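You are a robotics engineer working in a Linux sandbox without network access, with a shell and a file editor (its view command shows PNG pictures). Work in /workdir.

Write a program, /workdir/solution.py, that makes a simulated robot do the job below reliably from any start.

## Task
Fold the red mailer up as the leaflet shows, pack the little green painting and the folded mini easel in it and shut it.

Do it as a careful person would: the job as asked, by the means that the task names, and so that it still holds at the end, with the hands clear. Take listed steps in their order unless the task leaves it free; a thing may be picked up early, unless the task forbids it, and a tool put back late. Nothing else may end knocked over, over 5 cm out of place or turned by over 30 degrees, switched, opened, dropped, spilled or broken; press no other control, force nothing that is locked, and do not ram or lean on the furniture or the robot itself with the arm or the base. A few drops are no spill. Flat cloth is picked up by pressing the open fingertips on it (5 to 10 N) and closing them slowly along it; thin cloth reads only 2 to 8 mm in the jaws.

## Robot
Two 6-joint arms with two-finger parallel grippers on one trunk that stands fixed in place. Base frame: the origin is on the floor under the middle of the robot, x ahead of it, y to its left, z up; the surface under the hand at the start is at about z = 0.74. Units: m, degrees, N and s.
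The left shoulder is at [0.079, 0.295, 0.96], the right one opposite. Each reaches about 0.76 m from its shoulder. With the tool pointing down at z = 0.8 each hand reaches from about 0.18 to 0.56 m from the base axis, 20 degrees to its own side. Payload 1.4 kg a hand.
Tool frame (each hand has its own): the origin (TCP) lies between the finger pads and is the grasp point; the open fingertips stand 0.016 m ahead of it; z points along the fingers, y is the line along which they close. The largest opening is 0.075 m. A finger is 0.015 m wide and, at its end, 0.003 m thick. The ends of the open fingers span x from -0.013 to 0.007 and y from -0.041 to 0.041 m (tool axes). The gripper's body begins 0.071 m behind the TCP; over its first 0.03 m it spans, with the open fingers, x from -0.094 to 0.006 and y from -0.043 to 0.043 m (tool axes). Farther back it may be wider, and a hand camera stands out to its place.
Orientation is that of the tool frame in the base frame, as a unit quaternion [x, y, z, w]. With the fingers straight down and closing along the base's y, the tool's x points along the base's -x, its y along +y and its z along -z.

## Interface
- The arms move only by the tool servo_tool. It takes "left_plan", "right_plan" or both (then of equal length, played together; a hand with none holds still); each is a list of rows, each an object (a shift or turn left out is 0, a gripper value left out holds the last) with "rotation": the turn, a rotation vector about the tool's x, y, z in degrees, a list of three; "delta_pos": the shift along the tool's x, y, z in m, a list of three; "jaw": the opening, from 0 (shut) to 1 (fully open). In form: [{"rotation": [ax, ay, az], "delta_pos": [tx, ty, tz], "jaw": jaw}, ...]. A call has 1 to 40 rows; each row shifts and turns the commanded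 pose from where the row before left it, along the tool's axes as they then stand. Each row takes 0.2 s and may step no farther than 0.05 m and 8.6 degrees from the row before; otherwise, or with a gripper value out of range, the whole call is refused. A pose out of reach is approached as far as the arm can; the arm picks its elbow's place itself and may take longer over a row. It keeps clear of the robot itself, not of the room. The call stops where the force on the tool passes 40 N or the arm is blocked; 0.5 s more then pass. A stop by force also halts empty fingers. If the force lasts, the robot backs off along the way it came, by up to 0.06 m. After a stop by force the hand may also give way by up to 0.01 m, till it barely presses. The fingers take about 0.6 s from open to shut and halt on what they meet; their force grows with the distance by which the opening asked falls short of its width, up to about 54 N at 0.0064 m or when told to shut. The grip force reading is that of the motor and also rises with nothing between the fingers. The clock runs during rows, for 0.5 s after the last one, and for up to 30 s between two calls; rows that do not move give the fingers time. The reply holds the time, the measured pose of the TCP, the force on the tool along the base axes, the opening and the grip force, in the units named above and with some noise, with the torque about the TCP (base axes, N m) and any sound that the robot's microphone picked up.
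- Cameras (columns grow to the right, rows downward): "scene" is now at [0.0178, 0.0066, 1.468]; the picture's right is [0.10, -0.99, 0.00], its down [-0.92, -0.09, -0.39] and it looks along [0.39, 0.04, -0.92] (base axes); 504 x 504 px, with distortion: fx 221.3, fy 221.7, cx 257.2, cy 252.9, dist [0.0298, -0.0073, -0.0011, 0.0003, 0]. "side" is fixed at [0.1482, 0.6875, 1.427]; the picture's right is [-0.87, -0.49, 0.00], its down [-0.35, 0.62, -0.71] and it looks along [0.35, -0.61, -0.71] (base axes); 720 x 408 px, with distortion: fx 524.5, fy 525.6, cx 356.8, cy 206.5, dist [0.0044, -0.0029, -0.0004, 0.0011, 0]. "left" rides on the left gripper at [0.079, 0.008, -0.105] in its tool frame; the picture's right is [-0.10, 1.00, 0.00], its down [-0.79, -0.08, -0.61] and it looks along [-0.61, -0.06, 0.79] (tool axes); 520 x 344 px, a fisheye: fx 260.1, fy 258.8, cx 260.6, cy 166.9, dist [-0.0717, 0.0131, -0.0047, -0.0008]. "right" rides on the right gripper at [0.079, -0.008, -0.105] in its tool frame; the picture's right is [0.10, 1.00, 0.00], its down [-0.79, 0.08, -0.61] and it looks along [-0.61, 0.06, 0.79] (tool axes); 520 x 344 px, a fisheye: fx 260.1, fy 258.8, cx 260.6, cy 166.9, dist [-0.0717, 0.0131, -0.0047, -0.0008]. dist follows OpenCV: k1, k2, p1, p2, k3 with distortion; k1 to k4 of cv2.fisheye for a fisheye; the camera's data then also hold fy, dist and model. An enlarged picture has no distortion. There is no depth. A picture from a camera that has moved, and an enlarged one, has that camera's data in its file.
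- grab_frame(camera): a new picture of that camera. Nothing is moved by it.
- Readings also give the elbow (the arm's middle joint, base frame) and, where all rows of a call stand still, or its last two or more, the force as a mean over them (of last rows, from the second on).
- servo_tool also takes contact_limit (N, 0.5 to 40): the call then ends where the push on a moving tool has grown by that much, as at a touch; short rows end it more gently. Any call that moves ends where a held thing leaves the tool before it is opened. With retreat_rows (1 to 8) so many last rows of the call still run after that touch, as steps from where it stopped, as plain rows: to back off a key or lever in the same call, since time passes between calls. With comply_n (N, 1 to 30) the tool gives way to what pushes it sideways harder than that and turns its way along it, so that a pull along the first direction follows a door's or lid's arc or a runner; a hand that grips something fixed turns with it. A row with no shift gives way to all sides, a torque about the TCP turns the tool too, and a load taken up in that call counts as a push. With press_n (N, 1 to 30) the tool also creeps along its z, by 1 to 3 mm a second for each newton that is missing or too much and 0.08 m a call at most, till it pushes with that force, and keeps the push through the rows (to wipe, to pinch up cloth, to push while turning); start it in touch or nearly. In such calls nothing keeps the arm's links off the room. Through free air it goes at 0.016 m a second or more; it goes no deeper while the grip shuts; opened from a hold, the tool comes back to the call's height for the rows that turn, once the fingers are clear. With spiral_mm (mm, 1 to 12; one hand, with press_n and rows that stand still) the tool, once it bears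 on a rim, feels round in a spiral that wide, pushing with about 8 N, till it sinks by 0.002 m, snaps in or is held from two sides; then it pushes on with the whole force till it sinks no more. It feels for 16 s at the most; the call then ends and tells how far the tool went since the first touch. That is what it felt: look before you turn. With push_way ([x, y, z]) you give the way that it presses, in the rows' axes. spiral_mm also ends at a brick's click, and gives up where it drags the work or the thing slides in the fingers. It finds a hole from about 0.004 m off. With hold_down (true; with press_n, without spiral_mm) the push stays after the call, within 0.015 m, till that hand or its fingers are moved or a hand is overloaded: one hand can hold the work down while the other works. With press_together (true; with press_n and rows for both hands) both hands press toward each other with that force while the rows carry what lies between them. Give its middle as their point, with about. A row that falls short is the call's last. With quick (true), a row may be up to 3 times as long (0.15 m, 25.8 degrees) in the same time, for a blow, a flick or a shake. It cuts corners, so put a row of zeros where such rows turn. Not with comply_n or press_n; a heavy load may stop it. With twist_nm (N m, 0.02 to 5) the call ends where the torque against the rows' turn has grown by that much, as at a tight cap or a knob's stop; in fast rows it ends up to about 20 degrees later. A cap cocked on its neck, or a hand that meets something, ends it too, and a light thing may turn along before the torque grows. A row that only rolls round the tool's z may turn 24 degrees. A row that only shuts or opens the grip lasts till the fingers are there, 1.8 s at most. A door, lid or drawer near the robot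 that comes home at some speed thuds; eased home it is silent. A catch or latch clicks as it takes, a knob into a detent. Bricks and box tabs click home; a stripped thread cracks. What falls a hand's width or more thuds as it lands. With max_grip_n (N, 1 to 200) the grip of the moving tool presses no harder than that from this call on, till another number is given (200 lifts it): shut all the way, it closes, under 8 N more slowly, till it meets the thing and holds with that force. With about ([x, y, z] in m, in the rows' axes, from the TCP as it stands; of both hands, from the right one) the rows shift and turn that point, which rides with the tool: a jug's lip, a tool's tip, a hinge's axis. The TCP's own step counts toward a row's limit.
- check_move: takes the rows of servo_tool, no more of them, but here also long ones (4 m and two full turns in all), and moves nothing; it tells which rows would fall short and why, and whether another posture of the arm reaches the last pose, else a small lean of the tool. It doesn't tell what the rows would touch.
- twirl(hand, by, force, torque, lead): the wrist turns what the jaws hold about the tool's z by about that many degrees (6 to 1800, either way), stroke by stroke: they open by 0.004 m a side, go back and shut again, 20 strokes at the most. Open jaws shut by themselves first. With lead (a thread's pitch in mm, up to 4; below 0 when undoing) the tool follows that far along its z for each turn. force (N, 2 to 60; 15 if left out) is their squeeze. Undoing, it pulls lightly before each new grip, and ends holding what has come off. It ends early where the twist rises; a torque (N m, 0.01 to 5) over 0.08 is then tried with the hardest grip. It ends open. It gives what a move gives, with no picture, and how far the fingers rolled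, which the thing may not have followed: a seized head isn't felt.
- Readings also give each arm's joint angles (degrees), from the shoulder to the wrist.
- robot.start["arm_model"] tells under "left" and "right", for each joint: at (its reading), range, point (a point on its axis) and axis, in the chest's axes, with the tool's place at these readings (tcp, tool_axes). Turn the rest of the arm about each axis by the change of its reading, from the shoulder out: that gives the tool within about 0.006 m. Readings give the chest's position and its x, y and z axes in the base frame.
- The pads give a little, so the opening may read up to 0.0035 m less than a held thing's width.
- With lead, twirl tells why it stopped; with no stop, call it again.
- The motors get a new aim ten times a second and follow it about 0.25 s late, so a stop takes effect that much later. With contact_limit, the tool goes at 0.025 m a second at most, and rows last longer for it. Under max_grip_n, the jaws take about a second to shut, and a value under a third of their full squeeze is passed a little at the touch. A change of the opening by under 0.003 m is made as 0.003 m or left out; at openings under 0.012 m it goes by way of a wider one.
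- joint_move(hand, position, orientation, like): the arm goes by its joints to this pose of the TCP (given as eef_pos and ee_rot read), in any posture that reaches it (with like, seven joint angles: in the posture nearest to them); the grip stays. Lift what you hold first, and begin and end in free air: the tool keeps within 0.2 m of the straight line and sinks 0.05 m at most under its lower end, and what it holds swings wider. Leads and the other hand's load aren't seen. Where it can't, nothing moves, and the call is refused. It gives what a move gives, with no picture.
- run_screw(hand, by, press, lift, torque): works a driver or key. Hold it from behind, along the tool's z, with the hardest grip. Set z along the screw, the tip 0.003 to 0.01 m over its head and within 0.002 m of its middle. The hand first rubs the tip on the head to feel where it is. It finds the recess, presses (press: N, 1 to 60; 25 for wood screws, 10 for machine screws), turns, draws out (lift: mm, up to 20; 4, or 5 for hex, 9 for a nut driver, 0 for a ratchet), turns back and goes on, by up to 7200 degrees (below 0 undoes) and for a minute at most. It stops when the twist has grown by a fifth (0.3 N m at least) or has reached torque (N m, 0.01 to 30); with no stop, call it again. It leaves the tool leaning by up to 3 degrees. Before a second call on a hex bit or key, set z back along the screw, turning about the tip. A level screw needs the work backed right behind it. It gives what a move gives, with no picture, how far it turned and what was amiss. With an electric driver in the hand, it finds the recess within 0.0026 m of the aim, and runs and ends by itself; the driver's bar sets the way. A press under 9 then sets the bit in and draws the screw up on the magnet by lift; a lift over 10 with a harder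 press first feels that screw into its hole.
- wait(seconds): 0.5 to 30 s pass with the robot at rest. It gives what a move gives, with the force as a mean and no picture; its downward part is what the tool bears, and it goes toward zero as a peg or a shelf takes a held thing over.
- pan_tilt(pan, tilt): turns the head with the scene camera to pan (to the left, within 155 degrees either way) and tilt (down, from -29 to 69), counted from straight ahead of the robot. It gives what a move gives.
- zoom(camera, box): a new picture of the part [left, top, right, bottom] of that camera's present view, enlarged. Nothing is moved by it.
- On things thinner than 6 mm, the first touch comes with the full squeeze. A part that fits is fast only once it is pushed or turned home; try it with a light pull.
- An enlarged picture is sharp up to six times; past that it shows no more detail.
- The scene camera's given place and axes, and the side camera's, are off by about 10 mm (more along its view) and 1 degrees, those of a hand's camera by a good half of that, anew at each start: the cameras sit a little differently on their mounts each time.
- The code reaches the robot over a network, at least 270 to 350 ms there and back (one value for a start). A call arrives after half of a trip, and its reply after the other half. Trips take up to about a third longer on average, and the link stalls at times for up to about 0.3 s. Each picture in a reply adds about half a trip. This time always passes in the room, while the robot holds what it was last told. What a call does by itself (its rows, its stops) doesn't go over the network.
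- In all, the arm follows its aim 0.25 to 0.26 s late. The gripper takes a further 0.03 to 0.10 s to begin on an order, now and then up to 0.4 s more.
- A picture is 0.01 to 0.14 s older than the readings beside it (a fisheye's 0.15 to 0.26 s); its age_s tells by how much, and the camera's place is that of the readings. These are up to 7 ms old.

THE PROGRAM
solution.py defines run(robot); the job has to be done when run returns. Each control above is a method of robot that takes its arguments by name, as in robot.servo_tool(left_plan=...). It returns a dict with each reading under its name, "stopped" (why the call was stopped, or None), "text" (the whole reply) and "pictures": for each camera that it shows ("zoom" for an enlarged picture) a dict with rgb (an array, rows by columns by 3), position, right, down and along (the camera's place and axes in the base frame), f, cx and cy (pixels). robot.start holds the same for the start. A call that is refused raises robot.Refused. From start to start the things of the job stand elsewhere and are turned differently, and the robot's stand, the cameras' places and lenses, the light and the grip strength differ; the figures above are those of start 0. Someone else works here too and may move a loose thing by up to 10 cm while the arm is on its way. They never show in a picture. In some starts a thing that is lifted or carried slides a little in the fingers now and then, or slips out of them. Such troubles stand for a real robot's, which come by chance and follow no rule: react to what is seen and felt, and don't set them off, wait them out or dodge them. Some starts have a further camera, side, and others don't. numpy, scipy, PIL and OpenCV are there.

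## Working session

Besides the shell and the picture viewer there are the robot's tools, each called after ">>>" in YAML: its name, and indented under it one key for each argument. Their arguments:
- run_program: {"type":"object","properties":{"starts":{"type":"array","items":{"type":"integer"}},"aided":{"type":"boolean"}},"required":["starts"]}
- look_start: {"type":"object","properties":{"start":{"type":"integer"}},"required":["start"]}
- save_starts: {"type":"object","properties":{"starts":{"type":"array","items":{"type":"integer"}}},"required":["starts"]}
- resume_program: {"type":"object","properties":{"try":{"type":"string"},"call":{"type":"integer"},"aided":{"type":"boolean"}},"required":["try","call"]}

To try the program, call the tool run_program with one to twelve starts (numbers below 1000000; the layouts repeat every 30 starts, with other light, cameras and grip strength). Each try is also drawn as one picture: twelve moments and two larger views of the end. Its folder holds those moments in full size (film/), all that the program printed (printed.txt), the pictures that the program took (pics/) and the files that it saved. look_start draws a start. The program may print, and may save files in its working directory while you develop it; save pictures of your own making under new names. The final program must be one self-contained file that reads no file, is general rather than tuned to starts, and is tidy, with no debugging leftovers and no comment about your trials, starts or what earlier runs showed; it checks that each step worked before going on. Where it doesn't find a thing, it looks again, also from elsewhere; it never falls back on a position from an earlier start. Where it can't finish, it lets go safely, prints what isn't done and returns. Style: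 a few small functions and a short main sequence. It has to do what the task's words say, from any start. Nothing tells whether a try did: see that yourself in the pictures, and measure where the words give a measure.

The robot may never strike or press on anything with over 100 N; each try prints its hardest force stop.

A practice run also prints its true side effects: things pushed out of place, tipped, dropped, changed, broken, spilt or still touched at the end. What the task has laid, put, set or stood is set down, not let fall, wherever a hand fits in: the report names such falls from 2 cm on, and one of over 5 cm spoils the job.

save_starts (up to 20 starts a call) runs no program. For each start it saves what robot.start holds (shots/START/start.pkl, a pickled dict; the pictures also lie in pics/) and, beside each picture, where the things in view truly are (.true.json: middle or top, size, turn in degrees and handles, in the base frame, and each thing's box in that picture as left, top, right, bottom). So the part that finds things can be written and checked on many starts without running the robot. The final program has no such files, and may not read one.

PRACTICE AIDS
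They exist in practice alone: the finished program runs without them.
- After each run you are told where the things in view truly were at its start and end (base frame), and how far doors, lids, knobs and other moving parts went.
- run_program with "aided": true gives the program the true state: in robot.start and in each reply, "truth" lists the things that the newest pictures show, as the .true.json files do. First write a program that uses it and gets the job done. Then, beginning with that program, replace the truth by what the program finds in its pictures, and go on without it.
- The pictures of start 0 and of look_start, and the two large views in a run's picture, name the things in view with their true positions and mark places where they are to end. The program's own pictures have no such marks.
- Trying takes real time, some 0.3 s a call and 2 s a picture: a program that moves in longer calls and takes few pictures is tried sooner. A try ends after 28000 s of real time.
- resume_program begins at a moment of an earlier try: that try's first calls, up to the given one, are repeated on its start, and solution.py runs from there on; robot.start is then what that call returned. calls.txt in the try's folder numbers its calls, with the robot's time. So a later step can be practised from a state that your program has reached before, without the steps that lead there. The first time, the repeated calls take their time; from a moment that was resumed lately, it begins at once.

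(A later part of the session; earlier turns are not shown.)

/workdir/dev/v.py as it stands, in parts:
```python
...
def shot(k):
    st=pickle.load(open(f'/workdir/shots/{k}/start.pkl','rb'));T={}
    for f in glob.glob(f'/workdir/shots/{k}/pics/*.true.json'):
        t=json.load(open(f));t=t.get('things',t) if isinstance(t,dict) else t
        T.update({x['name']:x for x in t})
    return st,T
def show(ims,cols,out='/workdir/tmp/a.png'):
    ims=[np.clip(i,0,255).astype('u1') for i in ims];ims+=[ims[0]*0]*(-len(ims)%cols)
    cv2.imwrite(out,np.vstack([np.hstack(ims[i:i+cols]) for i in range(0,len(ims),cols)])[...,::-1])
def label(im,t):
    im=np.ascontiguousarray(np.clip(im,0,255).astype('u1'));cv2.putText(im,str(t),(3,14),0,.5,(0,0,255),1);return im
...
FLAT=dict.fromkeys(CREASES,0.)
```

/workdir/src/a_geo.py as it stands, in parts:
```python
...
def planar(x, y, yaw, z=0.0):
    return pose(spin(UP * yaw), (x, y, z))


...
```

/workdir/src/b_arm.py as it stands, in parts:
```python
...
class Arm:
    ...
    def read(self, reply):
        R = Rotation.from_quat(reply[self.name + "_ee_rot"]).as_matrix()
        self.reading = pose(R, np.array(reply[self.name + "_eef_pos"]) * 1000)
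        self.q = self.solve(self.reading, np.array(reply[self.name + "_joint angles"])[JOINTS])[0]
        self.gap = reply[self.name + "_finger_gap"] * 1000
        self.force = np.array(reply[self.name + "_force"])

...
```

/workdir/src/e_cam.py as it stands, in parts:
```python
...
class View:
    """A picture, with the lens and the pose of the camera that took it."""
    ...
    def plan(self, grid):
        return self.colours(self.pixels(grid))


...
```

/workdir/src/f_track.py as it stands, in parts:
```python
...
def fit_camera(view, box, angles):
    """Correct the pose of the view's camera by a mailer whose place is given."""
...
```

```bash
cd /workdir && cat dev/chor.py
```

```text
U, V = np.eye(3)[:2]
def on(panel, point, **angles):
    return apply(folded({n: angles.get(n.split()[-1], 0) for n in CREASES})[panel], point)

def park(rig,*arms):
    rig.play({a:[goal((300,-330*a.side,950),x=(-1,0,0),gap=a.goal.gap)] for a in arms},40)

def rise(rig,*arms,z=120):
    rig.both({a:[rig.aim(a).raised(4)] for a in arms},pace=7)
    up={a:rig.aim(a).raised(max(0,z-rig.aim(a).at[2])) for a in arms}
    rig.both({a:[g] for a,g in up.items()},pace=40)
    rig.travel({a:goal((210,-30,170),(-.3,0,-1),gap=g.gap) for a,g in up.items()})

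def hold_down(rig,arm,u,v):
    g=goal((u,v,2),z=(-.6,0,-1),x=U)
    rig.go(arm,g.raised(90),g.raised(20),pace=40);rig.go(arm,g.raised(3),replace(g,push=-22*UP),pace=8)

def swing(hinge,v,a,r,lean,radial=0,along=0,z=0,gap=0.):
    out=U*cos(a)+UP*sin(a);on_=UP*cos(a)-U*sin(a)
    return goal((hinge,v,z)+r*out,(-sin(lean),max(v,0)/300,-cos(lean)),push=along*on_-radial*out,point=(0,2+gap/2,0),gap=gap)

def pry(rig,arm,hinge,edge,v,tilt=-5,N=10):
    r=edge-hinge;g=swing(hinge,v,0,r+6,tilt)
    rig.go(arm,g.raised(90),g.raised(20),pace=40)
    rig.go(arm,g.raised(5),replace(g,push=-7*UP),swing(hinge,v,0,r,tilt,13,-7),pace=5)
    rig.go(arm,*[swing(hinge,v,a,r,tilt-.4*a,N,1) for a in range(5,51,5)],pace=8);note(rig,'arc')
    rig.go(arm,swing(hinge,v,45,r+15,-8),swing(hinge,v,15,r+15,10),pace=15)

def crease_ear(rig,arm,end):
    v=82*end;other=rig.other(arm)
    hold_down(rig,other,25,v)
    pry(rig,arm,85,137,v)
    rig.go(arm,swing(85,v,4,60,25),swing(85,v,6,44,25),*[swing(85,v,a,40,25,z=a/35) for a in range(20,181,20)],swing(85,v,180,40,25,0,4,5),pace=12);note(rig,'flat')
    rig.go(arm,*[swing(85,v,a,40,25,z=5) for a in range(160,59,-25)],pace=25);rise(rig,arm,other);note(rig,'ear','side')

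def on_ear(end,a,spot,gap,press=0,off=0,drag=0):
    p=on('right back ear',(*spot,1.4),back=a,ear=94)
    out=unit((p-(0,56.5,1.4))*[0,1,1]);flip=np.array([1,end,1]);pitch=np.interp(a,(0,60),(42,30))
    return goal((p+off*out)*flip,(-cos(pitch),.09*(gap>0),-sin(pitch)),-UP,(drag*np.cross(U,out)-press*out)*flip,gap,point=(6,-end*(gap/2 if gap else np.interp(a,(50,70),(-5,5))),-22))

def crease_wall(rig,arm,end):
    def at(a,*k): return on_ear(end,a,(124,105),0,*k)
    other=rig.other(arm);hold_down(rig,other,35,0)
    rig.go(arm,at(0,0,15).raised(70),at(0,0,15),pace=30)
    rig.go(arm,at(0,3),*[at(a,5,0,2.5) for a in range(0,61,10)]);note(rig,'w60','side')
    rig.go(arm,*[at(a,5,0,2.5) for a in (70,80,90,97)]);note(rig,'w95','side')
    rig.go(arm,*[at(a,2) for a in (85,70,55)],at(42),at(42,0,15),pace=15)
    rise(rig,arm,other);note(rig,'wall')

def hold_ears(rig,arm):
    def at(a,*k): return on_ear(1,a,(103,112.5),62,*k)
    a=rig.angles['back']
    rig.go(arm,at(a,0,12).raised(60),at(a,0,12),pace=30);note(rig,'over','side',r=130)
    rig.go(arm,at(a,6),*[at(b,10,0,7*(b-a)/(92-a)) for b in np.linspace(a,92,9)],pace=7);note(rig,'drag','side',r=130)
    g=at(92);g.at[1]=0
    rig.go(arm,replace(g,push=np.array([0,-5,-8.])),replace(g,push=np.array([0,-2,-26.])),pace=5);note(rig,'press','side',r=130)

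def front_grip(a=90,gap=0.,r=32,push=(0,0,0),v=0):
    t=max(a,78)
    return goal(on('front',(48,-56.5-r,1.4),front=a)+V*v,(-.5,cos(t),-sin(t)),U,push,gap)

def pinch_front(rig,arm):
    a=rig.angles['front'];other=rig.other(arm)
    g=front_grip(a,40,42,v=-5)
    rig.go(arm,g.raised(90),g.raised(40),pace=40);rig.go(arm,g,pace=12);note(rig,'astride','side',r=130)
    rig.go(arm,front_grip(60,26,38),front_grip(75,14,34),front_grip(89,8),pace=7);note(rig,'up')
    rig.go(arm,front_grip(89),front_grip(89,push=-10*UP),rest=2);note(rig,'pinched','side',r=130)
    rise(rig,other)

def let_go_front(rig,arm):
    rig.go(arm,front_grip(89),front_grip(89,12),rest=2);note(rig,'loose');rig.go(arm,front_grip(89,12,75),pace=12);rise(rig,arm);note(rig,'left','side',r=130)

def lip(rig,arm,stay=False):
    other=rig.other(arm);hold_down(rig,other,45,15);pry(rig,arm,154,210.5,0);rise(rig,arm,*[other][stay:]);note(rig,'lip')

def straddle(at,gap,push=(0,0,0),pitch=25,lean=0):
    """inner fingertip at (u, z)"""
    return goal((at[0],-8,at[1]),(-sin(lean),sin(pitch)*cos(lean),-cos(pitch)*cos(lean)),push=push,gap=gap,point=(0,gap/2+1,0))

def raise_side(rig,arm):
    def up(a,r=108): return straddle((88.2+r*cos(a)+3,r*sin(a)),np.interp(a,(40,90),(0,50)),pitch=np.interp(a,(40,90),(0,25)),lean=np.interp(a,(30,90),(35,0)))
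    low=[straddle(p,0,pitch=0,lean=35) for p in ((222,3),(207,3),(200,14))]
    rig.go(arm,low[0].raised(90),low[0].raised(20),pace=40);rig.go(arm,*low,pace=6);note(rig,'under','side',at=(150,0,20),r=130)
    rig.go(arm,*[up(b) for b in range(20,91,10)]);note(rig,'up','side',r=130)

def roll_side(rig,arm):
    def over(f):
        r=np.interp(f,(0,45,90,150),(42,38,40,51));u=88.2-6.8*min(f,90)/90-r*sin(f)+3*cos(f)
        return straddle((u,60.4+r*cos(f)+3*sin(f)),50 if f<=90 else 90-u)
    rig.heard=''
    rig.go(arm,*[over(f) for f in (*range(15,91,15),*range(100,151,10))],straddle((64,9),26),straddle((74,11),16),straddle((84,13),0),pace=12,rest=4,max_grip_n=200);note(rig,'shut')

def seat(rig,arm):
    def at(z,gap,push=0): return goal((85,-8,z),(0,sin(25),-cos(25)),gap=gap,push=-push*UP)
    rig.heard=''
    rig.go(arm,at(13,0,15));rig.grip(arm,0,7);rig.go(arm,at(8,0,14),pace=3);note(rig,'down')
    rig.go(arm,at(9,0));rig.grip(arm,24);note(rig,'open')
    rig.go(arm,at(75,24),at(75,4),pace=15,rest=1);note(rig,'above')
    rig.go(arm,at(65,4),at(64,4,25),pace=6,rest=2);note(rig,'pressed');rig.go(arm,at(65,4),at(80,4),pace=15);note(rig,'off');print('clicks',rig.heard.count('click'))

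def hold_side(rig,arm):
    def at(z,gap,push=0): return goal((85,-8,z),(0,sin(25),-cos(25)),gap=gap,push=-push*UP)
    rig.go(arm,at(80,26),at(25,26),at(25,0),at(25,0,8),pace=12);note(rig,'held')

def let_go_side(rig,*arms):
    for arm in arms: rig.grip(arm,20)
    rig.both({a:[rig.aim(a).raised(70)] for a in arms},15);rise(rig,*arms);note(rig,'out')

def let_go_ears(rig,arm):
    rise(rig,arm);note(rig,'free','scene')

def sideways(at,pitch,yaw=0,**more):
    return goal(at,(-cos(pitch)*cos(yaw),cos(pitch)*sin(yaw),-sin(pitch)),-UP,**more)

def backed(g,by): return replace(g,at=g.at-by*g.R[:,2],push=np.zeros(3))

def hold_lid(rig,arm):
    g=sideways((66,57,105),30,gap=40)
    rig.travel({arm:backed(g,95)});rig.go(arm,g,pace=15);rig.go(arm,replace(g,gap=0),rest=2);rig.go(arm,replace(g,gap=0,push=-8*UP));note(rig,'lid held')

def let_go(rig,arm):
    g=replace(rig.aim(arm),gap=30,push=np.zeros(3));rig.grip(arm,30);rig.go(arm,g,backed(g,90),pace=15)

def pushing(panel,spot,force,off=0,**k):
    """place on the outer face of a lid panel, and the push"""
    p=on(panel,(*spot,-off),back=90,**k)
    return p,force*(on(panel,(*spot,1-off),back=90,**k)-p)

def crease_wing(rig,arm):
    def at(a,force=3,off=1):
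        p,f=pushing('right wing',(np.interp(a,(90,170),(116,106)),167),force*(a<130),off,wing=a);gap=min(56,66-p[1]) if a>90 else 56
        return sideways(p,26,push=f,gap=gap,point=(0,gap/2+1,0))
    rig.travel({arm:backed(at(0,0,18),35)});rig.go(arm,at(0,0,18),*[at(a) for a in range(0,91,15)]);note(rig,'w90')
    g=sideways((56,54,102),25)
    rig.go(arm,*[at(a) for a in (105,120,135,150)],g,replace(g,push=-8*UP),rest=2);note(rig,'w175','scene')

def let_go_wing(rig,arm):
    g=sideways((56,54,102),25,gap=20)
    rig.grip(arm,20);rig.go(arm,g,sideways((64,30,105),25,gap=75),sideways((100,30,120),28,gap=75),pace=12);note(rig,'wing')

def crease_flap(rig,arm):
    def at(a,force=7,off=2):
        p,f=pushing('flap',(25,268),force,off,flap=a);return sideways(p,40,-5,push=f)
    rig.travel({arm:backed(at(0,0,15),80)});rig.go(arm,at(0,0,15),at(0,0),*[at(a) for a in range(10,51,10)]);note(rig,'f50')
    rig.go(arm,*[at(a) for a in range(60,91,10)]);note(rig,'f90','scene')
    rig.go(arm,at(70,3),at(45,0),backed(at(45,0,20),60),pace=20);note(rig,'flap')

def hold_front(rig,arm):
    rig.go(arm,front_grip(90,30,85),pace=40);rig.go(arm,front_grip(90,30),front_grip(),front_grip(push=-12*UP),pace=12,rest=2);note(rig,'front held')

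def hold_top(rig,arm):
    g=sideways((85,-24,62),30,gap=36,point=(6,0,0))
    rig.travel({arm:backed(g,40).raised(30)});rig.go(arm,g.raised(10),g,replace(g,push=-22*UP),pace=8);note(rig,'top held')

def tuck(rig,arm):
    def hand(at,lean,gap,finger,push):
        R=spin(U*lean)
        return goal(at,R@(-cos(45),0,-sin(45)),R@-UP,push,gap,(6,finger*gap/2,0))
    def by_flap(lid,flap,N,off=0):
        p,f=pushing('flap',(-15,262),N,off,lid=lid,flap=flap)
        return hand(p,np.interp(flap,(60,116),(5,-12)),58,1,f)
    def by_both(lid,flap=116):
        p,g=pushing('flap',(-15,259),4,lid=lid,flap=flap);q,f=pushing('lid',(-15,np.interp(lid,(5,60),(200,185))),3,lid=lid);d=q-p
        return hand(q,np.degrees(np.arctan2(d[2],d[1])),np.linalg.norm(d),-1,f+g)
    def by_lid(lid,N):
        q,f=pushing('lid',(-15,185),N,lid=lid)
        return hand(q,-8,62,-1,f)
    a=rig.angles['flap'];g=by_flap(0,a,0,25)
    rig.travel({arm:replace(g,at=g.at+130*U)});rig.go(arm,g,pace=30)
    guide(rig,arm,by_flap(0,a,0),by_flap(7,80,2),by_flap(5,100,3),by_flap(0,116,4),*[by_both(k) for k in (5,17,30,42,52,60,69)])
    rig.go(arm,by_lid(71,6),pace=6);note(rig,'shutting','left');o=rig.other(arm);g=rig.aim(o).raised(4);rig.go(o,g,backed(g,40),pace=8);note(rig,'free');rig.go(arm,by_lid(90,15),pace=6);note(rig,'shut','left')
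    rise(rig,arm);note(rig,'off','scene')

def guide(rig,arm,*goals):
    bias=np.zeros(3)
    for g in goals:
        rig.go(arm,replace(g,at=g.at+bias),pace=8);e=rig.tip(arm)-g.at
        note(rig,'e%s'%e.round());bias=np.clip(bias-.8*e,-15,15)
```

```bash
cd /workdir && cat dev/cal0.py dev/rig1.py dev/f1.py dev/f2.py dev/vis0.py; cat dev/kin.py tmp/k.py
```

```text
TIPS=np.array([[.0052,-.0385,.0155],[.0052,.0385,.0155]])
def find_tips(pics,X):
    """Pixel of each open fingertip: the end of the region that is dark in every picture."""
    p=pics[0];S=np.stack([q['rgb'].max(2) for q in pics]).astype('f4')
    m=np.median(S,0);out=[]
    for t in TIPS:
        uv=project(p,apply(inv(X),[t,t+[-.004,0,-.02]]));d=unit(uv[0]-uv[1])
        g=np.mgrid[-40:40:.25,-40:40:.25][::-1].transpose(1,2,0)+uv[0]
        w=sample(m,g);lo,hi=np.percentile(w,2),np.percentile(w,60)
        n,lab,st,_=cv2.connectedComponentsWithStats((w<(lo+hi)/2).astype('u1'))
        P=g[lab==1+st[1:,4].argmax()];s=P@d
        out.append(P[s>s.max()-1.5].mean(0))
    return np.array(out)
def calibrate(kin,X,shots,B):
    """shots: (q, pic, C in box frame)"""
    tips=find_tips([s[1] for s in shots],X)
    def res(x):
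        M=X@wiggle(x[:6]);o=[]
        for q,pic,C in shots:
            T=inv(B)@wiggle(np.r_[x[12:15],0,0,0])@kin.fk(q+x[6:12]);S=C@inv(M)
            o+=[(S[:3,3]-T[:3,3])*1000,np.degrees(logr(S[:3,:3]@T[:3,:3].T))*4]
        o.append((project(shots[0][1],apply(inv(M),TIPS))-tips).ravel())
        return np.concatenate(o+[x*np.r_[150,150,80,[60]*3,[25]*6,[200]*3]])
    s=least_squares(res,np.zeros(15))
    print('cal',s.x[:3]*1000,np.degrees(s.x[3:12]).round(1),s.x[12:]*1000,'rms',s.fun[:-19].std().round(2),'tips',s.fun[-19:-15].round(1))
    return X@wiggle(s.x[:6]),s.x[6:12],s.x[12:]
SIGN={'left':-1,'right':1}
def tool(at,z,x,point=(0,0,16)):
    R=frame(z,x);return pose(R,(np.asarray(at,float)-R@np.asarray(point,float))/1000)
def lerp(a,b,t):
    return pose(a[:3,:3]@rotv(t*logr(a[:3,:3].T@b[:3,:3])),a[:3,3]*(1-t)+b[:3,3]*t)
def cs(a): return np.cos(np.radians(a)),np.sin(np.radians(a))
class Rig1(Rig):
    def __init__(s,robot):
        s.robot=robot;s.last=robot.start
        if robot.start['t']>0:
            import glob
            f=min(glob.glob('/workdir/tmp/st_*.pkl'),key=lambda f:abs(float(f.split('_')[1])-s.last['t'])+1000*abs(float(f.split('_')[2][:-4])-s.last['right_eef_pos'][0]))
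            s.__dict__.update(pickle.load(open(f,'rb')))
            s.kin={h:Kin(s.model[h]) for h in HANDS};s.resumed=True
        else:
            Rig.__init__(s,robot);s.model=robot.start['arm_model'];s.resumed=False
            s.X={h:inv(read_pose(s.last,h))@cam_pose(s.last['pictures'][h]) for h in HANDS}
            s.M=dict(s.X);s.dq={h:np.zeros(6) for h in HANDS};s.db={h:np.zeros(3) for h in HANDS}
            s.B=true_box(truth_of(robot.start));s.sc=robot.start['pictures']['scene']
    def key(s): return '/workdir/tmp/st_%s_%s.pkl'%(s.last['t'],s.last['right_eef_pos'][0])
    def save(s,tag=''):
        s.last=s.robot.wait(seconds=0.5)
        pickle.dump({k:v for k,v in s.__dict__.items() if k not in('robot','kin')},open(s.key(),'wb'));print('SAVED',tag,s.last['t'])
    def to_cmd(s,h,G):
        G,F=G if isinstance(G,tuple) else (G,None)
        q,e=s.kin[h].ik(pose(p=-s.db[h])@s.B@G)
        if e>1e-3: print('IK',h,round(e,3),np.degrees(q).round(),G[:3,3]*1000)
        if F is not None:
            T,J=s.kin[h].jac(q);F=s.B[:3,:3]@np.array(F,float)
            q=q+J.T@np.r_[F,np.cross(T[:3,2]*.016,F)]/[450,330,330,20,18,10]
        return s.kin[h].fk(q-s.dq[h])
    def to_box(s,h,T):
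        q,_=s.kin[h].ik(T,read_q(s.last,h))
        return inv(s.B)@pose(p=s.db[h])@s.kin[h].fk(q+s.dq[h])
    def at(s,h): return s.to_box(h,read_pose(s.last,h))
    def tip(s,h,pt=(0,0,16)): return (apply(s.at(h),np.array(pt)/1000)*1000).round(1)
    def go(s,h,G,jaw=None,**kw):
        G=G if isinstance(G,list) else [G]
        return s.move({h:[s.to_cmd(h,x) for x in G]},jaw={} if jaw is None else {h:jaw},**kw)
    def go2(s,goals,**kw):
        return s.move({h:[s.to_cmd(h,x) for x in (G if isinstance(G,list) else [G])] for h,G in goals.items()},**kw)
    def jaw(s,h,v,**kw):
        s.last=s.robot.servo_tool(**{h+'_plan':[{'jaw':v}]},**kw);return s.last[h+'_finger_gap']
    def park(s,*hs):
        s.move({h:pose(frame([0,0,-1],[-1,0,0]),[0.3,-0.33*SIGN[h],0.97]) for h in hs},step=.045)
    def calib(s):
        s.park(*HANDS)
        for h in HANDS:
            k=SIGN[h];shots=[]
            for at,z,x in (([70,0,120],[0,0,-1],[0,-1,0]),([0,80,110],[-.5,.3,-1],[0,-1,0]),([20,0,120],[0,.1,-1],[1,-.3,0]),([60,40,110],[-.5,0,-1],[-1,-1,0]),([0,-30,120],[-.3,.3,-1],[1,.6,0]),([40,70,110],[0,.2,-1],[.5,-1,0])):
                m=np.array([k,1,1]);s.go(h,tool(at*m,z*m,x*m),step=.045,hold=2)
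                pic=s.robot.grab_frame(camera=h)['pictures'][h]
                q,_=s.kin[h].ik(cam_pose(pic)@inv(s.X[h]),read_q(s.last,h))
                C,res,_=fit_cam(pic,inv(s.B)@cam_pose(pic))
                if len(res)>80 and np.median(np.abs(res))<.4: shots.append((q,pic,C))
                else: print('bad shot',len(res))
            s.M[h],s.dq[h],s.db[h]=calibrate(s.kin[h],s.X[h],shots,s.B)
            s.park(h)
    def look(s,tag='',cam='side',at=(0,40,30),r=0.2,update=False):
        p=s.sc if cam=='scene' else s.side
        C=apply(inv(cam_pose(p))@s.B,[np.array(at)/1000]);c=project(p,C)[0];w=r*p['f']/C[0,2];hh=w*(1 if cam=='scene' else .57)
        R=s.robot.zoom(camera=cam,box=[c[0]-w,c[1]-hh,c[0]+w,c[1]+hh]);return s.show(tag,R,update)
    def show(s,tag,R=None,update=False):
        T=truth_of(R or s.last);o={''.join(w[0] for w in n.split()[2:]):t['now'] for n,t in sorted(T.items()) if 'now' in t}
        b=''
        if 'red mailer' in T:
            D=inv(s.B)@true_box(T);b='box %.0f %.0f yaw %.0f tilt %s'%(*D[:2,3]*1000,np.degrees(logr(D[:3,:3])[2]),T['red mailer']['tilt'])
            if update: s.B=true_box(T)
        tag and print(tag,b,' '.join('%s=%.0f'%kv for kv in o.items() if abs(kv[1])>0.5));return o
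def arm_balls(kin,q):
    P=kin.chain(q)[2];t=np.linspace(0,1,9)[:,None]
    return np.vstack([P[i]*(1-t)+P[i+1]*t for i in (1,2,3,4)]),np.repeat([.062,.062,.05,.05],9)
def arm_gap(g):
    (a,r),(b,_)=[arm_balls(g.kin[h],g.kin[h].ik(g.cmd[h])[0]) for h in HANDS]
    return (np.linalg.norm(a[:,None]-b[None],axis=2)-r[:,None]-r[None]).min()
_move=Rig.move
def _m(s,*a,**k):
    r=_move(s,*a,**k);d=arm_gap(s)
    if d<.012: print('IK gap',round(d*1000),[s.cmd[h][:3,3] for h in HANDS])
    return r
Rig.move=_m
def run(robot):
    rig=load(robot);L,R=rig.left,rig.right
    try:
        for f,*a in STEPS(L,R): look(rig);f(rig,*a);save(rig,f.__name__)
    except Failed as e: print('FAILED',e)
def jaw(rig,arm,gap,**k):
    r=rig.take(rig.robot.servo_tool(**{arm.name+'_plan':[{'jaw':gap/75}]},**k));arm.goal=replace(arm.goal,gap=gap)
    print('   ',r['stopped'],r[arm.name+'_grip_force'],[l for l in r['text'].split('\n') if ':' not in l[:30] or 'click' in l])
def run(robot):
    rig=load(robot);L,R=rig.left,rig.right;look(rig)
    def over(f):
        r=np.interp(f,(0,45,90,180),(42,38,40,56));u=88.2-6.8*min(f,90)/90-r*sin(f)+3*cos(f)
        return straddle((u,60.4+r*cos(f)+3*sin(f)),50 if f<=90 else 90-u)
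    def go(*g,**k):
        gl=L.goal
        try: rig.go(R,*g,**k)
        except Failed as e:
            print(e)
            try: rig.play({L:[gl]},20)
            except Failed as e: print(e)
    go(*[over(f) for f in range(15,91,15)],*[over(f) for f in range(100,151,10)],straddle((66,12),24),straddle((74,12),16),straddle((84,12),0),pace=12,rest=4);note(rig,'shut');save(rig,'shut')
    jaw(rig,R,0,max_grip_n=6);note(rig,'light')
    g=rig.aim(R)
    for P in (10,20): go(replace(g,push=-P*UP));note(rig,'P%d'%P)
    go(g.raised(-2));jaw(rig,R,20,max_grip_n=200);note(rig,'open');go(rig.aim(R).raised(70));note(rig,'out');zoom_at(rig,'side',(80,0,10),60);save(rig,'out')
from scipy.optimize import least_squares
HALF=[(0,278),(50.5,278),(58.9,276.3),(66.1,271.6),(70.8,264.4),(72.5,256),(72.5,225),(77.5,225),(77.5,218),(127,201),(127,165),(117,148),(106,134),(92,122),(77.5,117),
 (85,113.5),(112,112),(137,98),(137,63),(134,59.5),(137,57.3),(147.2,57.3),(147.2,53.5),(210.5,50.5),(210.5,-50.5),(147.2,-53.5),(147.2,-57.3),(137,-57.3),(134,-59.5),(137,-63),(137,-98),(112,-112),(85,-113.5),(85,-115.5),(10.5,-115.5),(7.4,-108),(0,-105)]
def outline(half=HALF,gap=4):
    H=np.array(half,float);V=np.vstack([H,H[-2::-1]*[-1,1]]);P=[];N=[];I=[]
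    for k,(a,b) in enumerate(zip(V[:-1],V[1:])):
        L=np.linalg.norm(b-a)
        if L<7.5: continue
        t=(b-a)/L
        for s in np.linspace(3,L-3,max(1,int(L/gap))): P.append([*(a+t*s),0]);N.append([-t[1],t[0],0]);I.append(min(k,len(V)-2-k))
    return np.array(P)/1000,np.array(N),np.array(I)
def redness(rgb):
    f=rgb.astype(np.float32);return (f[...,0]-f[...,1])
def sample(img,uv):
    return cv2.remap(img,uv[...,0].astype('f4'),uv[...,1].astype('f4'),cv2.INTER_LINEAR,borderMode=cv2.BORDER_REPLICATE)
def edge_matches(pic,C,reach,O):
    P,N,I=O;P=P.copy()
    facing=np.sum((C[:3,3]-P)*N,1)>0
    P[:,2]=np.where(facing,0.0,0.0028)
    W=inv(C);uv=project(pic,apply(W,P));t=project(pic,apply(W,P+1e-4*np.cross(N,[0,0,1])))-uv
    n=np.stack([t[:,1],-t[:,0]],1);n/=np.linalg.norm(n,axis=1)[:,None]+1e-12
    n*=np.sign(np.sum(n*(project(pic,apply(W,P+1e-4*N))-uv),1))[:,None]
    s=np.arange(-reach-3,reach+3.01,0.5)
    rgb=pic['rgb'].astype('f4');H,Wd=rgb.shape[:2]
    c=sample(rgb,uv[:,None]+n[:,None]*s[None,:,None])
    r=(c[...,0]-c[...,1])/(c[...,0]+c[...,1]+10)
    d=r[:,4:-8]-r[:,8:-4];k=d.argmax(1);i=np.arange(len(k))
    inn=r[i,k];out=r[i,k+12]
    seg=r[i[:,None],k[:,None]+np.arange(13)]
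    off=s[k]+0.5*(np.clip((seg-out[:,None])/(inn-out+1e-6)[:,None],0,1).sum(1)-0.5)
    ok=(inn>0.25)&(out<0.08)&(c[i,k+12,1]>1.35*c[i,k,1])&(uv[:,0]>4)&(uv[:,0]<Wd-5)&(uv[:,1]>4)&(uv[:,1]<H-5)&(apply(W,P)[:,2]>0.02)
    return P[ok],(uv+n*off[:,None])[ok],n[ok],I[ok],N[ok]
def wiggle(x): return pose(rotv(x[3:6]),x[:3])
def fit_cam(pic,C,O=outline()):
    for reach in (30,20,10,5,3):
        P,uv,n,I,N=edge_matches(pic,C,reach,O)
        f=lambda x:np.sum((project(pic,apply(inv(C@wiggle(x)),P))-uv)*n,1)
        s=least_squares(lambda x:np.r_[f(x),x*10],np.zeros(6),loss='soft_l1',f_scale=reach/10)
        C=C@wiggle(s.x)
    return C,s.fun[:-6],(P,uv,n,I,N)
class Sim:
    """kinematics only"""
    class Refused(Exception): pass
    def __init__(s):
        s.start=pickle.load(open('/workdir/shots/14/start.pkl','rb'))
    def note(s,*a): pass
def record(seq,box=(390,0,-90)):
    """goals per step in the box frame"""
    rig=Rig(Sim());rig.box=planar(*box,740);rig.angles.update(front=44,back=35,flap=55);out=[];cur=['']
    def play(plans,pace,*a,**k):
        for i in range(max(map(len,plans.values()))):
            for arm,G in plans.items(): arm.goal=G[min(i,len(G)-1)]
            out.append((cur[0],{a.name:a.goal.moved(inverse(rig.box)) for a in rig.arms},[a.name for a in plans]))
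    rig.play=play;rig.travel=lambda e:rig.both({a:[g] for a,g in e.items()});rig.grip=lambda a,g,f=0:g;rig.tip=lambda a,p=0:rig.aim(a).at
    for f,*a in seq(rig.left,rig.right): cur[0]=f.__name__;f(rig,*a)
    return rig,out
def margins(rig,out,box):
    B=planar(*box,740);q={};bad={};t=np.linspace(0,1,9)[:,None];r=np.repeat([62,62,50,50],9)
    for name,G,moved in out:
        for a in rig.arms:
            if a.name in moved or a.name not in q:
                q[a.name],ok=a.posture(G[a.name].moved(B));m=np.minimum(q[a.name]-a.limits[0],a.limits[1]-q[a.name])
                if m.min()<5 or not ok: k=f'{name}.{a.name[0]}J{m.argmin()+1}';bad[k]=min(bad.get(k,(99,)),(round(m.min()) if ok else -1,tuple(int(x) for x in G[a.name].at)))
        P=[a.chain(q[a.name])[2] for a in rig.arms];Q=[np.vstack([p[i]*(1-t)+p[i+1]*t for i in (1,2,3,4)]) for p in P]
        d=(np.linalg.norm(Q[0][:,None]-Q[1][None],axis=2)-r[:,None]-r[None]).min()
        if d<10: bad[name+'.arms']=min(bad.get(name+'.arms',(99,)),(round(d),))
    return bad
exec(open('dev/v.py').read())
for f in ('dev/harness.py','dev/chor.py','dev/kin.py'): exec(open(f).read())
note=lambda *a,**k:0
seq=lambda L,R:[(park,L,R)]+[(crease_ear,a,e) for a in (R,L) for e in (1,-1)]+[(lip,L),(crease_wall,R,1),(crease_wall,R,-1),(lip,R,True),(pinch_front,R),(hold_ears,L),(let_go_front,R),(raise_side,R),(roll_side,R),(seat,R),(hold_side,R),(let_go_ears,L),(raise_side,L),(roll_side,L),(seat,L),(rise,L),(let_go_side,R),(hold_lid,L),(crease_wing,R),(let_go,L),(crease_wing,L),(let_go_wing,R),(crease_flap,R),(rise,R),(hold_top,R),(let_go_wing,L),(tuck,L)]
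rig,out=record(seq)
for b in eval(sys.argv[1]): print(b,' '.join(f'{k}={v[0]}'+(str(v[1:2]).replace(' ','')[1:-2] if v[0]<0 else '') for k,v in margins(rig,out,b).items()))
```

```bash
cd /workdir && cat dev/sim.py dev/t1.py px pz; ls runs | tr '\n' ' '; du -sh runs
```

```text
"""Own rough physics model with the robot's interface."""
import re, mujoco, pickle, numpy as np, cv2, copy, collections
from scipy.spatial import ConvexHull
for f in ('a_geo','b_arm','c_model'): exec(open(f'/workdir/src/{f}.py').read())
np.set_printoptions(precision=1,suppress=True,linewidth=200)
def S(a): return ' '.join('%.6g'%x for x in np.ravel(a))
LIMIT={'front':95,'back':95,'lid':120,'flap':175,'ear':172,'wing':175,'outer':95,'top':100,'inner':125}
LEN={'front':170,'back':170,'lid':155,'flap':145,'ear':54,'wing':101,'outer':113,'top':107,'inner':107}
def finger_parts():
    sec=lambda z,t,x0:[(x,y,z) for x in (x0,6) for y in (0,t)]
    L=[(16,.8,-4.5),(15,1.8,-6),(-14,6.5,-35),(-33,14,-54),(-46,21,-76),(-52,22,-94),(-68,22,-94)]
    return [np.array(sum((sec(*L[i]) for i in ii),[]),float) for ii in ((0,1,2),(2,3),(3,4),(4,5,6))]
class Sim:
    class Refused(Exception): pass
    def __init__(s,box=(380,0,-90),angles={},seed=0,err=0.,my=1.0,mu=.9,items=True,verbose=True):
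        rng=np.random.default_rng(seed);s.verbose=verbose
        st=pickle.load(open('/workdir/shots/14/start.pkl','rb'));s.st=st
        s.arms={h:Arm(h,st) for h in ('left','right')};s.meshes={}
        def mesh(name,V,attr,col):
            V=np.array(V,float);s.meshes[name]=(V,ConvexHull(V).simplices,col);return f'<geom name="{name}" type="mesh" mesh="{name}" {attr}/>'
        def cyl(a,b,r):
            R=axes(np.subtract(b,a),[.3,.5,.1]);t=np.arange(0,360,36);c=np.c_[cos(t),sin(t),0*t]@R.T*r;return np.vstack([c+a,c+b])
        def cub(lo,hi): return [(x,y,z) for x in (lo[0],hi[0]) for y in (lo[1],hi[1]) for z in (lo[2],hi[2])]
        X='';act='';eq=''
        for h,a in s.arms.items():
            bit=2 if h=='left' else 4;c=f'contype="{bit}" conaffinity="{9+6-bit}" priority="1" friction="{mu}" mass="0.02"'
            H=h[0].upper();off=rng.normal(size=3)*err*[1,1,.5]
            X+=f'<body pos="{S(off/1000)}" gravcomp="1">'
            for i in range(6):
                k=np.degrees(STIFFNESS[i])/1000
                X+=f'<body gravcomp="1"><inertial pos="{S(a.points[i]/1000)}" mass=".2" diaginertia="1e-3 1e-3 1e-3"/><joint name="{h}{i}" pos="{S(a.points[i]/1000)}" axis="{S(a.axes[i])}" damping="{k*.06}" armature="{k*.0005}" frictionloss="{k*np.radians(FRICTION_LAG[i]+.04)*rng.uniform(1-.2*err,1+.2*err)}"/>'
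                act+=f'<position joint="{h}{i}" kp="{k*(1-.1*(err>0))}"/>'
                if i in (1,2,3,4): X+=mesh(f'{H}.link{i}',cyl(a.points[i],a.points[i+1],32),c,(200,200,200) if i<3 else (80,80,80))
            T=a.tool;q=Rotation.from_matrix(T[:3,:3]).as_quat()[[3,0,1,2]]
            X+=f'<body name="{h}" gravcomp="1" pos="{S(T[:3,3]/1000)}" quat="{S(q)}">'
            g=(90,90,90);y=8*-a.side
            X+=mesh(H+'.plate',cub((-94,-40,-90),(6,40,-68)),c,g)+mesh(H+'.motor',cyl((-44,0,-90),(-44,0,-195),29),c,g)+mesh(H+'.stalk',cub((-20,-7,-128),(80,7,-114)),c,g)+mesh(H+'.cam',cub((72,y-14,-132),(104,y+14,-100)),c,g)
            for k,n in ((1,'a'),(-1,'b')):
                X+=f'<body gravcomp="1"><joint name="{h}{n}" type="slide" axis="0 {k} 0" range="0 .0375" damping="400" armature="5"/>'+''.join(mesh(f'{H}.{n}{i}',V*[1,k,1],c,(60,70,110) if k>0 else (70,70,70)) for i,V in enumerate(finger_parts()))+'</body>'
            act+=f'<position joint="{h}a" kp="34000" forcerange="-108 108"/>';eq+=f'<joint joint1="{h}a" joint2="{h}b" solref=".004 1" solimp=".99 .999 .001"/>'
            X+='</body>'*8
        def panel(n):
            p=PANELS[n];o=p.outline.copy()
            if n=='base': o=o*[87/88.2,1]
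            x=mesh(n,np.vstack([np.c_[o,np.full(len(o),z)] for z in (.05,CARD-.05)]),'contype="8" conaffinity="9" density="160" friction=".4"',(215,70,60))
            if p.parent:
                x=f'<body name="{n}"><joint name="{n}" pos="{S(np.r_[p.pivot,CARD/2]/1000)}" axis="{p.outward[1]} {-p.outward[0]} 0" range="0 {LIMIT[n.split()[-1]]}" damping="{LEN[n.split()[-1]]*3e-5}" armature="2e-5" stiffness="1" solreflimit=".004 1"/>'+x
            return x+''.join(panel(c) for c in PANELS if PANELS[c].parent==n)+'</body>'
        X+=f'<body name="base" pos="{box[0]/1000} {box[1]/1000} .74" euler="0 0 {box[2]}"><freejoint name="box"/>'+panel('base')
        for side,k in (('right',1),('left',-1)): eq+=f'<connect name="{side}" body1="{side} inner" body2="base" anchor="{k*.213} 0 .0014" active="false" solref=".01 1"/>'
        if items:
            for n,sz,p in (('painting',(26,37.5,8.5),(.33,-.33)),('easel',(24,45,9),(.5,-.33))):
                X+=f'<body name="{n}" pos="{S(p)} {.74+sz[2]/1000}"><freejoint/>'+mesh(n,cub(-np.array(sz),sz),'contype="8" conaffinity="9" mass=".025" friction=".5"',(150,190,60))+'</body>'
        xml=f'''<mujoco><option timestep=".002" integrator="implicitfast" cone="elliptic" impratio="10" noslip_iterations="3"><flag multiccd="enable"/></option><default><geom solref=".004 1" solimp=".99 .999 .001"/></default>
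        <asset>{''.join(f'<mesh name="{n}" vertex="{S(v[0]/1000)}"/>' for n,v in s.meshes.items())}</asset>
        <worldbody><geom name="table" type="plane" size="1 1 1" pos="0 0 .74" friction=".4"/>{X}</worldbody><actuator>{act}</actuator><equality>{eq}</equality></mujoco>'''
        s.m=m=mujoco.MjModel.from_xml_string(xml);s.d=d=mujoco.MjData(m)
        i=m.joint('box').dofadr[0];m.dof_armature[i:i+6]=[.1]*3+[3e-4]*3;mujoco.mj_setConst(m,d)
        for side,k in (('right',1),('left',-1)): m.eq(side).data[3:6]=[k*.0814,0,.0014]
        s.jid=np.array([m.joint(n).id for n in CREASES]);s.qa=m.jnt_qposadr[s.jid]
        s.My=np.array([LEN[n.split()[-1]]*(1.15 if ' ' in n else 2.) for n in CREASES])*1e-3*my;s.rest=np.array([angles.get(n,0.) for n in CREASES],float);d.qpos[s.qa]=np.radians(s.rest)
        s.cmd={h:a.chain(a.zero)[0] for h,a in s.arms.items()};s.qc={h:a.zero.copy() for h,a in s.arms.items()};s.jaw={h:1. for h in s.arms}
        for i,h in enumerate(s.arms):
            d.ctrl[7*i+6]=.0375
            for n in 'ab': d.joint(h+n).qpos=.0375
        s.touch={};s.frames=[];s.sounds=[];s.creases();mujoco.mj_forward(m,d);s.start=dict(st,**s.reply())
    def creases(s):
        th=np.degrees(s.d.qpos[s.qa]);r=np.maximum(s.rest,(th-11.5)/1.72)
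        s.rest=r=np.minimum(r,(th+6.9)/(1-.6*.77))
        s.m.jnt_stiffness[s.jid]=s.My/np.radians(11.5+.77*r);s.m.qpos_spring[s.qa]=np.radians(r)
    def body(s,n): b=s.d.body(n);return pose(b.xmat.reshape(3,3),b.xpos*1000)
    def angles(s): return dict(zip(CREASES,np.degrees(s.d.qpos[s.qa])))
    def advance(s,T,target=None):
        d,m=s.d,s.m;a=d.ctrl.copy();n=int(round(T/.01));f=np.zeros(6)
        for i in range(n):
            if target is not None: d.ctrl[:]=a+(target-a)*(i+1)/n
            s.creases();mujoco.mj_step(m,d,5)
            if i%5==4:
                acc=collections.defaultdict(float)
                for j,(g1,g2) in enumerate(d.contact.geom):
                    if m.geom_priority[g1] or m.geom_priority[g2]:
                        mujoco.mj_contactForce(m,d,j,f);acc['|'.join(sorted([m.geom(g1).name,m.geom(g2).name]))]+=np.linalg.norm(f[:3])
                for k,v in acc.items(): s.touch[k]=max(s.touch.get(k,0),v)
                for side,k in (('right',1),('left',-1)):
                    e=m.eq(side).id
                    if not d.eq_active[e] and np.linalg.norm(apply(inverse(s.body('base'))@s.body(side+' inner'),[k*213,0,1.4])-[k*81.4,0,1.4])<2: d.eq_active[e]=1;s.sounds.append('click')
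    def reply(s):
        r={'t':s.d.time,'stopped':None,'text':' '.join(s.sounds)};s.sounds=[]
        for h,a in s.arms.items():
            q=a.zero+np.degrees([s.d.joint(f'{h}{i}').qpos[0] for i in range(6)]);T,A,P=a.chain(q)
            J=np.vstack([np.cross(A,T[:3,3]-P).T/1000,A.T]);i=7*(h=='right')
            r.update({h+'_eef_pos':T[:3,3]/1000,h+'_ee_rot':Rotation.from_matrix(T[:3,:3]).as_quat(),h+'_joint angles':np.insert(q,2,0),h+'_finger_gap':2*s.d.joint(h+'a').qpos[0],h+'_force':-np.linalg.lstsq(J.T,s.d.actuator_force[i:i+6],rcond=1e-3)[0][:3]})
        return r
    def wait(s,seconds): s.advance(seconds);return s.reply()
    def joint_move(s,hand,position,orientation,like=None):
        s.cmd[hand]=pose(Rotation.from_quat(orientation).as_matrix(),np.array(position)*1000);return s.wait(.3)
    def gap(s):
        t=np.linspace(0,1,9)[:,None];r=np.repeat([62,62,50,50],9);B=[]
        for h,a in s.arms.items():
            P=a.chain(s.qc[h])[2];B.append(np.vstack([P[i]*(1-t)+P[i+1]*t for i in (1,2,3,4)]))
        return (np.linalg.norm(B[0][:,None]-B[1][None],axis=2)-r[:,None]-r[None]).min()
    def servo_tool(s,left_plan=None,right_plan=None,max_grip_n=None):
        plans={h:p for h,p in (('left',left_plan),('right',right_plan)) if p}
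        for k in range(max(map(len,plans.values()))):
            c=s.d.ctrl.copy()
            for h,p in plans.items():
                r=dict({'delta_pos':[0,0,0],'rotation':[0,0,0]},**p[k]);a=s.arms[h];i=7*(h=='right');only='rotation' not in p[k]
                if max_grip_n: s.m.actuator_forcerange[i+6]=np.array([-2,2])*min(54,max_grip_n)
                assert np.linalg.norm(r['delta_pos'])<=.05 and np.linalg.norm(r['rotation'])<=8.6,r
                s.cmd[h]=s.cmd[h]@pose(spin(r['rotation']),np.array(r['delta_pos'])*1000);s.qc[h],ok=a.solve(s.cmd[h],s.qc[h])
                mg=np.minimum(s.qc[h]-a.limits[0],a.limits[1]-s.qc[h])
                if mg.min()<6: key=f'!{h}J{mg.argmin()+1}';s.touch[key]=max(s.touch.get(key,0),6-mg.min())
                c[i:i+6]=np.radians(s.qc[h]-a.zero);c[i+6]=r['jaw']*.0375-.003*(r['jaw']==0)
            g=s.gap()
            if g<10: s.touch['!arms']=max(s.touch.get('!arms',0),10-g)
            s.advance(.8 if only else .2,c)
        s.advance(.3);return s.reply()
    def state(s):
        B=s.body('base');sh=lambda n:''.join(w[0] for w in n.split()) if ' ' in n else n
        return 'box %.0f %.0f %.0f y%.0f t%.0f '%(*B[:2,3],B[2,3]-740,np.degrees(np.arctan2(B[1,0],B[0,0])),np.degrees(np.arccos(min(1,B[2,2]))))+' '.join('%s=%.0f'%(sh(n),a) for n,a in s.angles().items() if abs(a)>2)
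    def note(s,tag,draw=True):
        if s.verbose: print(f'{tag}: {s.state()} ::',' '.join('%s=%.0f'%(k.replace(' ','_'),v) for k,v in sorted(s.touch.items()) if v>.3 and not re.search(getattr(s,'quiet','^$'),k)))
        s.touch={}
        if draw and s.verbose: s.frames.append((tag,s.d.xpos.copy(),s.d.xmat.copy()))
    def draw(s,fr,eye,at,W=440,H=340,f=900):
        tag,xp,xm=fr;R=axes(np.subtract(at,eye),np.cross(np.subtract(at,eye),UP));C=inverse(pose(R,eye))
        img=np.full((H,W,3),(150,185,155),'u1');Z=np.zeros((H,W))
        for n,(V,F,col) in s.meshes.items():
            b=s.m.geom(n).bodyid[0];P=apply(C@pose(xm[b].reshape(3,3),xp[b]*1000),V)
            if n[2:] in('link1','link2') or P[:,2].min()<30: continue
            uv=P[:,:2]/P[:,2:]*f+[W/2,H/2]
            for t in F:
                lo=np.maximum(uv[t].min(0).astype(int),0);hi=np.minimum(uv[t].max(0).astype(int)+2,[W,H])
                if (hi<=lo).any(): continue
                N=unit(np.cross(P[t[1]]-P[t[0]],P[t[2]]-P[t[0]]));dd=N@P[t[0]]
                if abs(dd)<1: continue
                mk=np.zeros((hi-lo)[::-1],'u1');cv2.fillConvexPoly(mk,((uv[t]-lo)*16).astype('i4'),1,shift=4)
                yy,xx=np.mgrid[lo[1]:hi[1],lo[0]:hi[0]];iz=np.minimum(((xx-W/2)/f*N[0]+(yy-H/2)/f*N[1]+N[2])/dd,1/P[t,2].min())
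                z=Z[lo[1]:hi[1],lo[0]:hi[0]];k=(mk>0)&(iz>z);z[k]=iz[k]
                img[lo[1]:hi[1],lo[0]:hi[0]][k]=np.clip(np.array(col)*(.7+.45*np.sign(dd)*(N@unit([.5,.7,.5])))*(1+.08*(len(n)%3-1)),0,255)
        cv2.putText(img,tag,(4,14),0,.5,(0,0,0));return img
    def film(s,pick=None,eye=(-450,-250,420),at=(0,0,40),cols=4,W=380,H=290,f=620):
        fr=s.frames if pick is None else [s.frames[i] for i in pick] if not isinstance(pick,slice) else s.frames[pick]
        c=fr[0][1][s.m.body('base').id]*1000;im=[s.draw(x,c+eye,c+at,W,H,f) for x in fr];im+=[im[0]*0]*(-len(im)%cols)
        cv2.imwrite('/workdir/tmp/a.png',np.vstack([np.hstack(im[i:i+cols]) for i in range(0,len(im),cols)])[...,::-1])
import sys;sys.path.insert(0,'dev')
from sim import *
for f in ('src/d_rig.py','dev/harness.py','dev/chor.py'): exec(open(f).read())
#!/bin/sh
python3 ${1:-tmp/x.py} | sed 's/[LR].[ab][01]|\(base\|table\|back\|front\)=[0-9]* \?//g' | cut -c1-260
#!/bin/sh
python3 ${1:-tmp/z.py} | sed 's/[rl][fb]e=\(89\|9[01]\) //g; s/[rl][oti]=\(89\|9[01]\) //g; s/\(front\|back\)=\(89\|9[01]\) //g' | cut -c1-230
003_start0 004_start14 005_start29 006_start29 007_start29 008_start29 009_start14 010_start14 011_start14 012_start14 013_start14 014_start14 015_start14 016_start14 017_start14 018_start14 019_start14 020_start14 021_start14 022_start14 023_start14 024_start14 025_start14 026_start14 026_start44 026_start74 027_start14 028_start14 029_start14 030_start14 031_start14 032_start14 033_start14 034_start14 035_start14 036_start14 037_start14 038_start14 039_start14 040_start14 041_start14 042_start14 043_start14 044_start14 045_start14 046_start14 047_start14 048_start14 049_start14 050_start14 051_start14 052_start14 053_start14 054_start14 363M	runs
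```

View /workdir/start0/pics/000_scene.png

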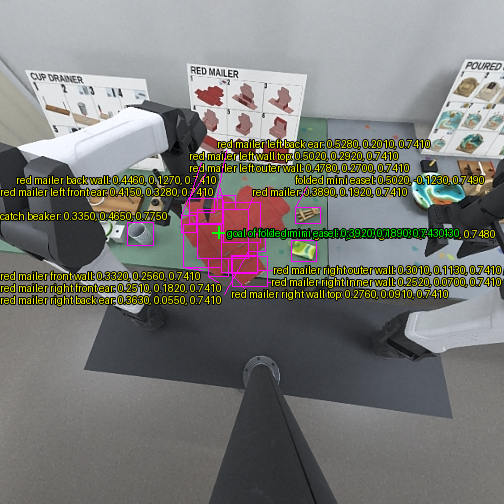

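```bash
cd /workdir && cat > tmp/q.py <<'E'
exec(open('dev/v.py').read())
ims=[]
for k in range(30):
    st,T=shot(k)
    o=[]
    for n,t in T.items():
        if 'now' in t or 'goal' in n: continue
        c=t.get('centre') or t.get('top')
        o.append('%s(%.0f,%.0f,%s)'%(n.split()[-1][:6],c[0]*1000,c[1]*1000,round(t.get('yaw',0))))
    print(k,' '.join(sorted(o)), st['head pan, tilt'])
    v=View(st['pictures']['scene']);m=T['red mailer'];B=planar(*np.array(m['centre'][:2])*1000,m['yaw'],740)
    fit_camera(v,B,FLAT)
    x,y=np.mgrid[800:100:-3,600:-600:-3]
    im=v.plan(np.stack([x,y,0*x+740],-1))
    ims.append(label(cv2.resize(im,None,fx=.8,fy=.8,interpolation=cv2.INTER_AREA),k))
show(ims,5)
E
python3 tmp/q.py
```

```text
0 beaker(335,465,-90) easel(502,-123,-153) inside(392,189,-138) mailer(389,192,-138) painti(347,-110,-13) [5.9, 67.0]
1 easel(509,-91,114) inside(303,64,-66) mailer(300,62,-66) painti(330,-217,172) [-5.3, 63.8]
2 beaker(435,515,-90) easel(581,-82,-31) inside(499,262,-75) mailer(495,261,-75) painti(464,-78,-67) [-1.3, 53.7]
3 beaker(335,365,-90) easel(616,-110,-168) inside(402,116,-72) mailer(398,115,-72) nut(431,365,-90) painti(334,-217,57) [-2.7, 55.5]
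4 easel(686,-47,-78) inside(396,180,-72) mailer(392,179,-72) painti(411,-176,-127) [11.8, 61.4]
5 easel(467,-94,-11) face(565,-585,-90) inside(388,216,-75) mailer(384,215,-75) painti(294,-11,-44) [12.0, 64.2]
6 easel(523,-134,-38) inside(370,111,-90) mailer(366,111,-90) painti(324,-174,96) [3.2, 65.6]
7 easel(616,-144,-81) inside(378,73,-69) mailer(374,71,-69) painti(409,-216,157) [-6.5, 59.8]
8 beaker(335,415,-90) board(505,415,-90) easel(646,-95,149) hopper(335,640,-90) inside(520,155,149) mailer(522,159,149) nut(483,415,-90) painti(355,-166,-46) tube(579,415,-90) [-2.7, 61.4]
9 easel(514,-90,87) face(615,-585,-90) inside(378,126,-101) mailer(374,127,-101) painti(402,-157,43) [-9.5, 56.3]
10 easel(646,-89,-153) inside(477,159,-95) mailer(473,159,-95) painti(449,-148,38) [17.6, 66.8]
11 beaker(385,365,-90) board(555,365,-90) easel(363,-212,-133) hopper(385,590,-90) inside(432,33,-59) mailer(429,31,-59) nut(533,365,-90) painti(661,-153,-136) tube(629,365,-90) [-23.8, 58.0]
12 easel(527,-196,-141) inside(408,98,-74) mailer(404,97,-74) painti(337,-159,163) [-0.2, 61.3]
13 beaker(385,365,-90) board(555,365,-90) easel(533,-232,112) hopper(385,590,-90) inside(466,109,-71) mailer(462,108,-71) nut(533,365,-90) painti(419,-216,-75) tube(629,365,-90) [1.8, 53.1]
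14 beaker(335,315,-90) board(505,315,-90) easel(510,-235,-61) hopper(335,540,-90) inside(401,16,-98) mailer(397,16,-98) nut(483,315,-90) painti(405,-271,179) tube(579,315,-90) [-15.2, 58.1]
15 beaker(385,465,-90) easel(513,-128,6) inside(508,154,-69) mailer(504,153,-69) nut(481,465,-90) painti(420,-125,120) [5.3, 65.0]
16 easel(408,-134,75) inside(387,155,-73) mailer(383,153,-73) painti(588,-130,-179) [20.6, 57.0]
17 easel(437,-234,113) inside(391,93,-169) mailer(390,97,-169) painti(296,-206,-31) [-7.2, 56.3]
18 easel(404,-207,-170) inside(321,87,-98) mailer(317,87,-98) painti(511,-301,-161) [-9.4, 63.4]
19 beaker(385,415,-90) easel(658,-111,-142) inside(428,88,-69) mailer(424,86,-69) painti(396,-156,66) [-2.8, 57.4]
20 beaker(285,465,-90) easel(466,-81,-99) inside(410,198,-82) mailer(406,198,-82) nut(433,465,-90) painti(284,-76,-156) tube(479,465,-90) [5.8, 56.3]
21 beaker(385,515,-90) easel(381,-58,41) inside(449,242,-67) mailer(445,240,-67) nut(481,515,-90) painti(680,-9,-74) [22.4, 68.8]
22 beaker(335,515,-90) easel(468,-71,-104) inside(461,244,-58) mailer(458,242,-58) nut(483,515,-90) painti(327,71,-116) [10.5, 62.3]
23 easel(538,-124,-174) inside(476,89,19) mailer(477,85,19) painti(408,-145,-145) [1.2, 60.5]
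24 easel(536,-13,-83) inside(409,207,-117) mailer(405,209,-117) painti(563,-115,3) [2.1, 67.9]
25 beaker(335,415,-90) easel(636,-119,-175) face(615,-635,-90) inside(421,144,-119) mailer(417,146,-119) painti(474,-160,-94) rest(615,-635,-90) [12.4, 66.4]
26 beaker(335,315,-90) easel(592,-230,96) inside(477,-38,28) mailer(479,-42,28) painti(405,-289,-106) [-9.0, 57.4]
27 beaker(385,515,-90) easel(626,-4,-88) face(665,-535,-90) inside(464,262,-105) mailer(460,263,-105) painti(465,-2,-82) [11.9, 59.4]
28 easel(655,-156,100) inside(455,142,-94) mailer(451,143,-94) painti(535,-204,55) [-2.4, 52.5]
29 easel(664,-301,-21) inside(447,-3,-86) mailer(443,-4,-86) painti(659,-191,83) [-4.3, 56.4]
```

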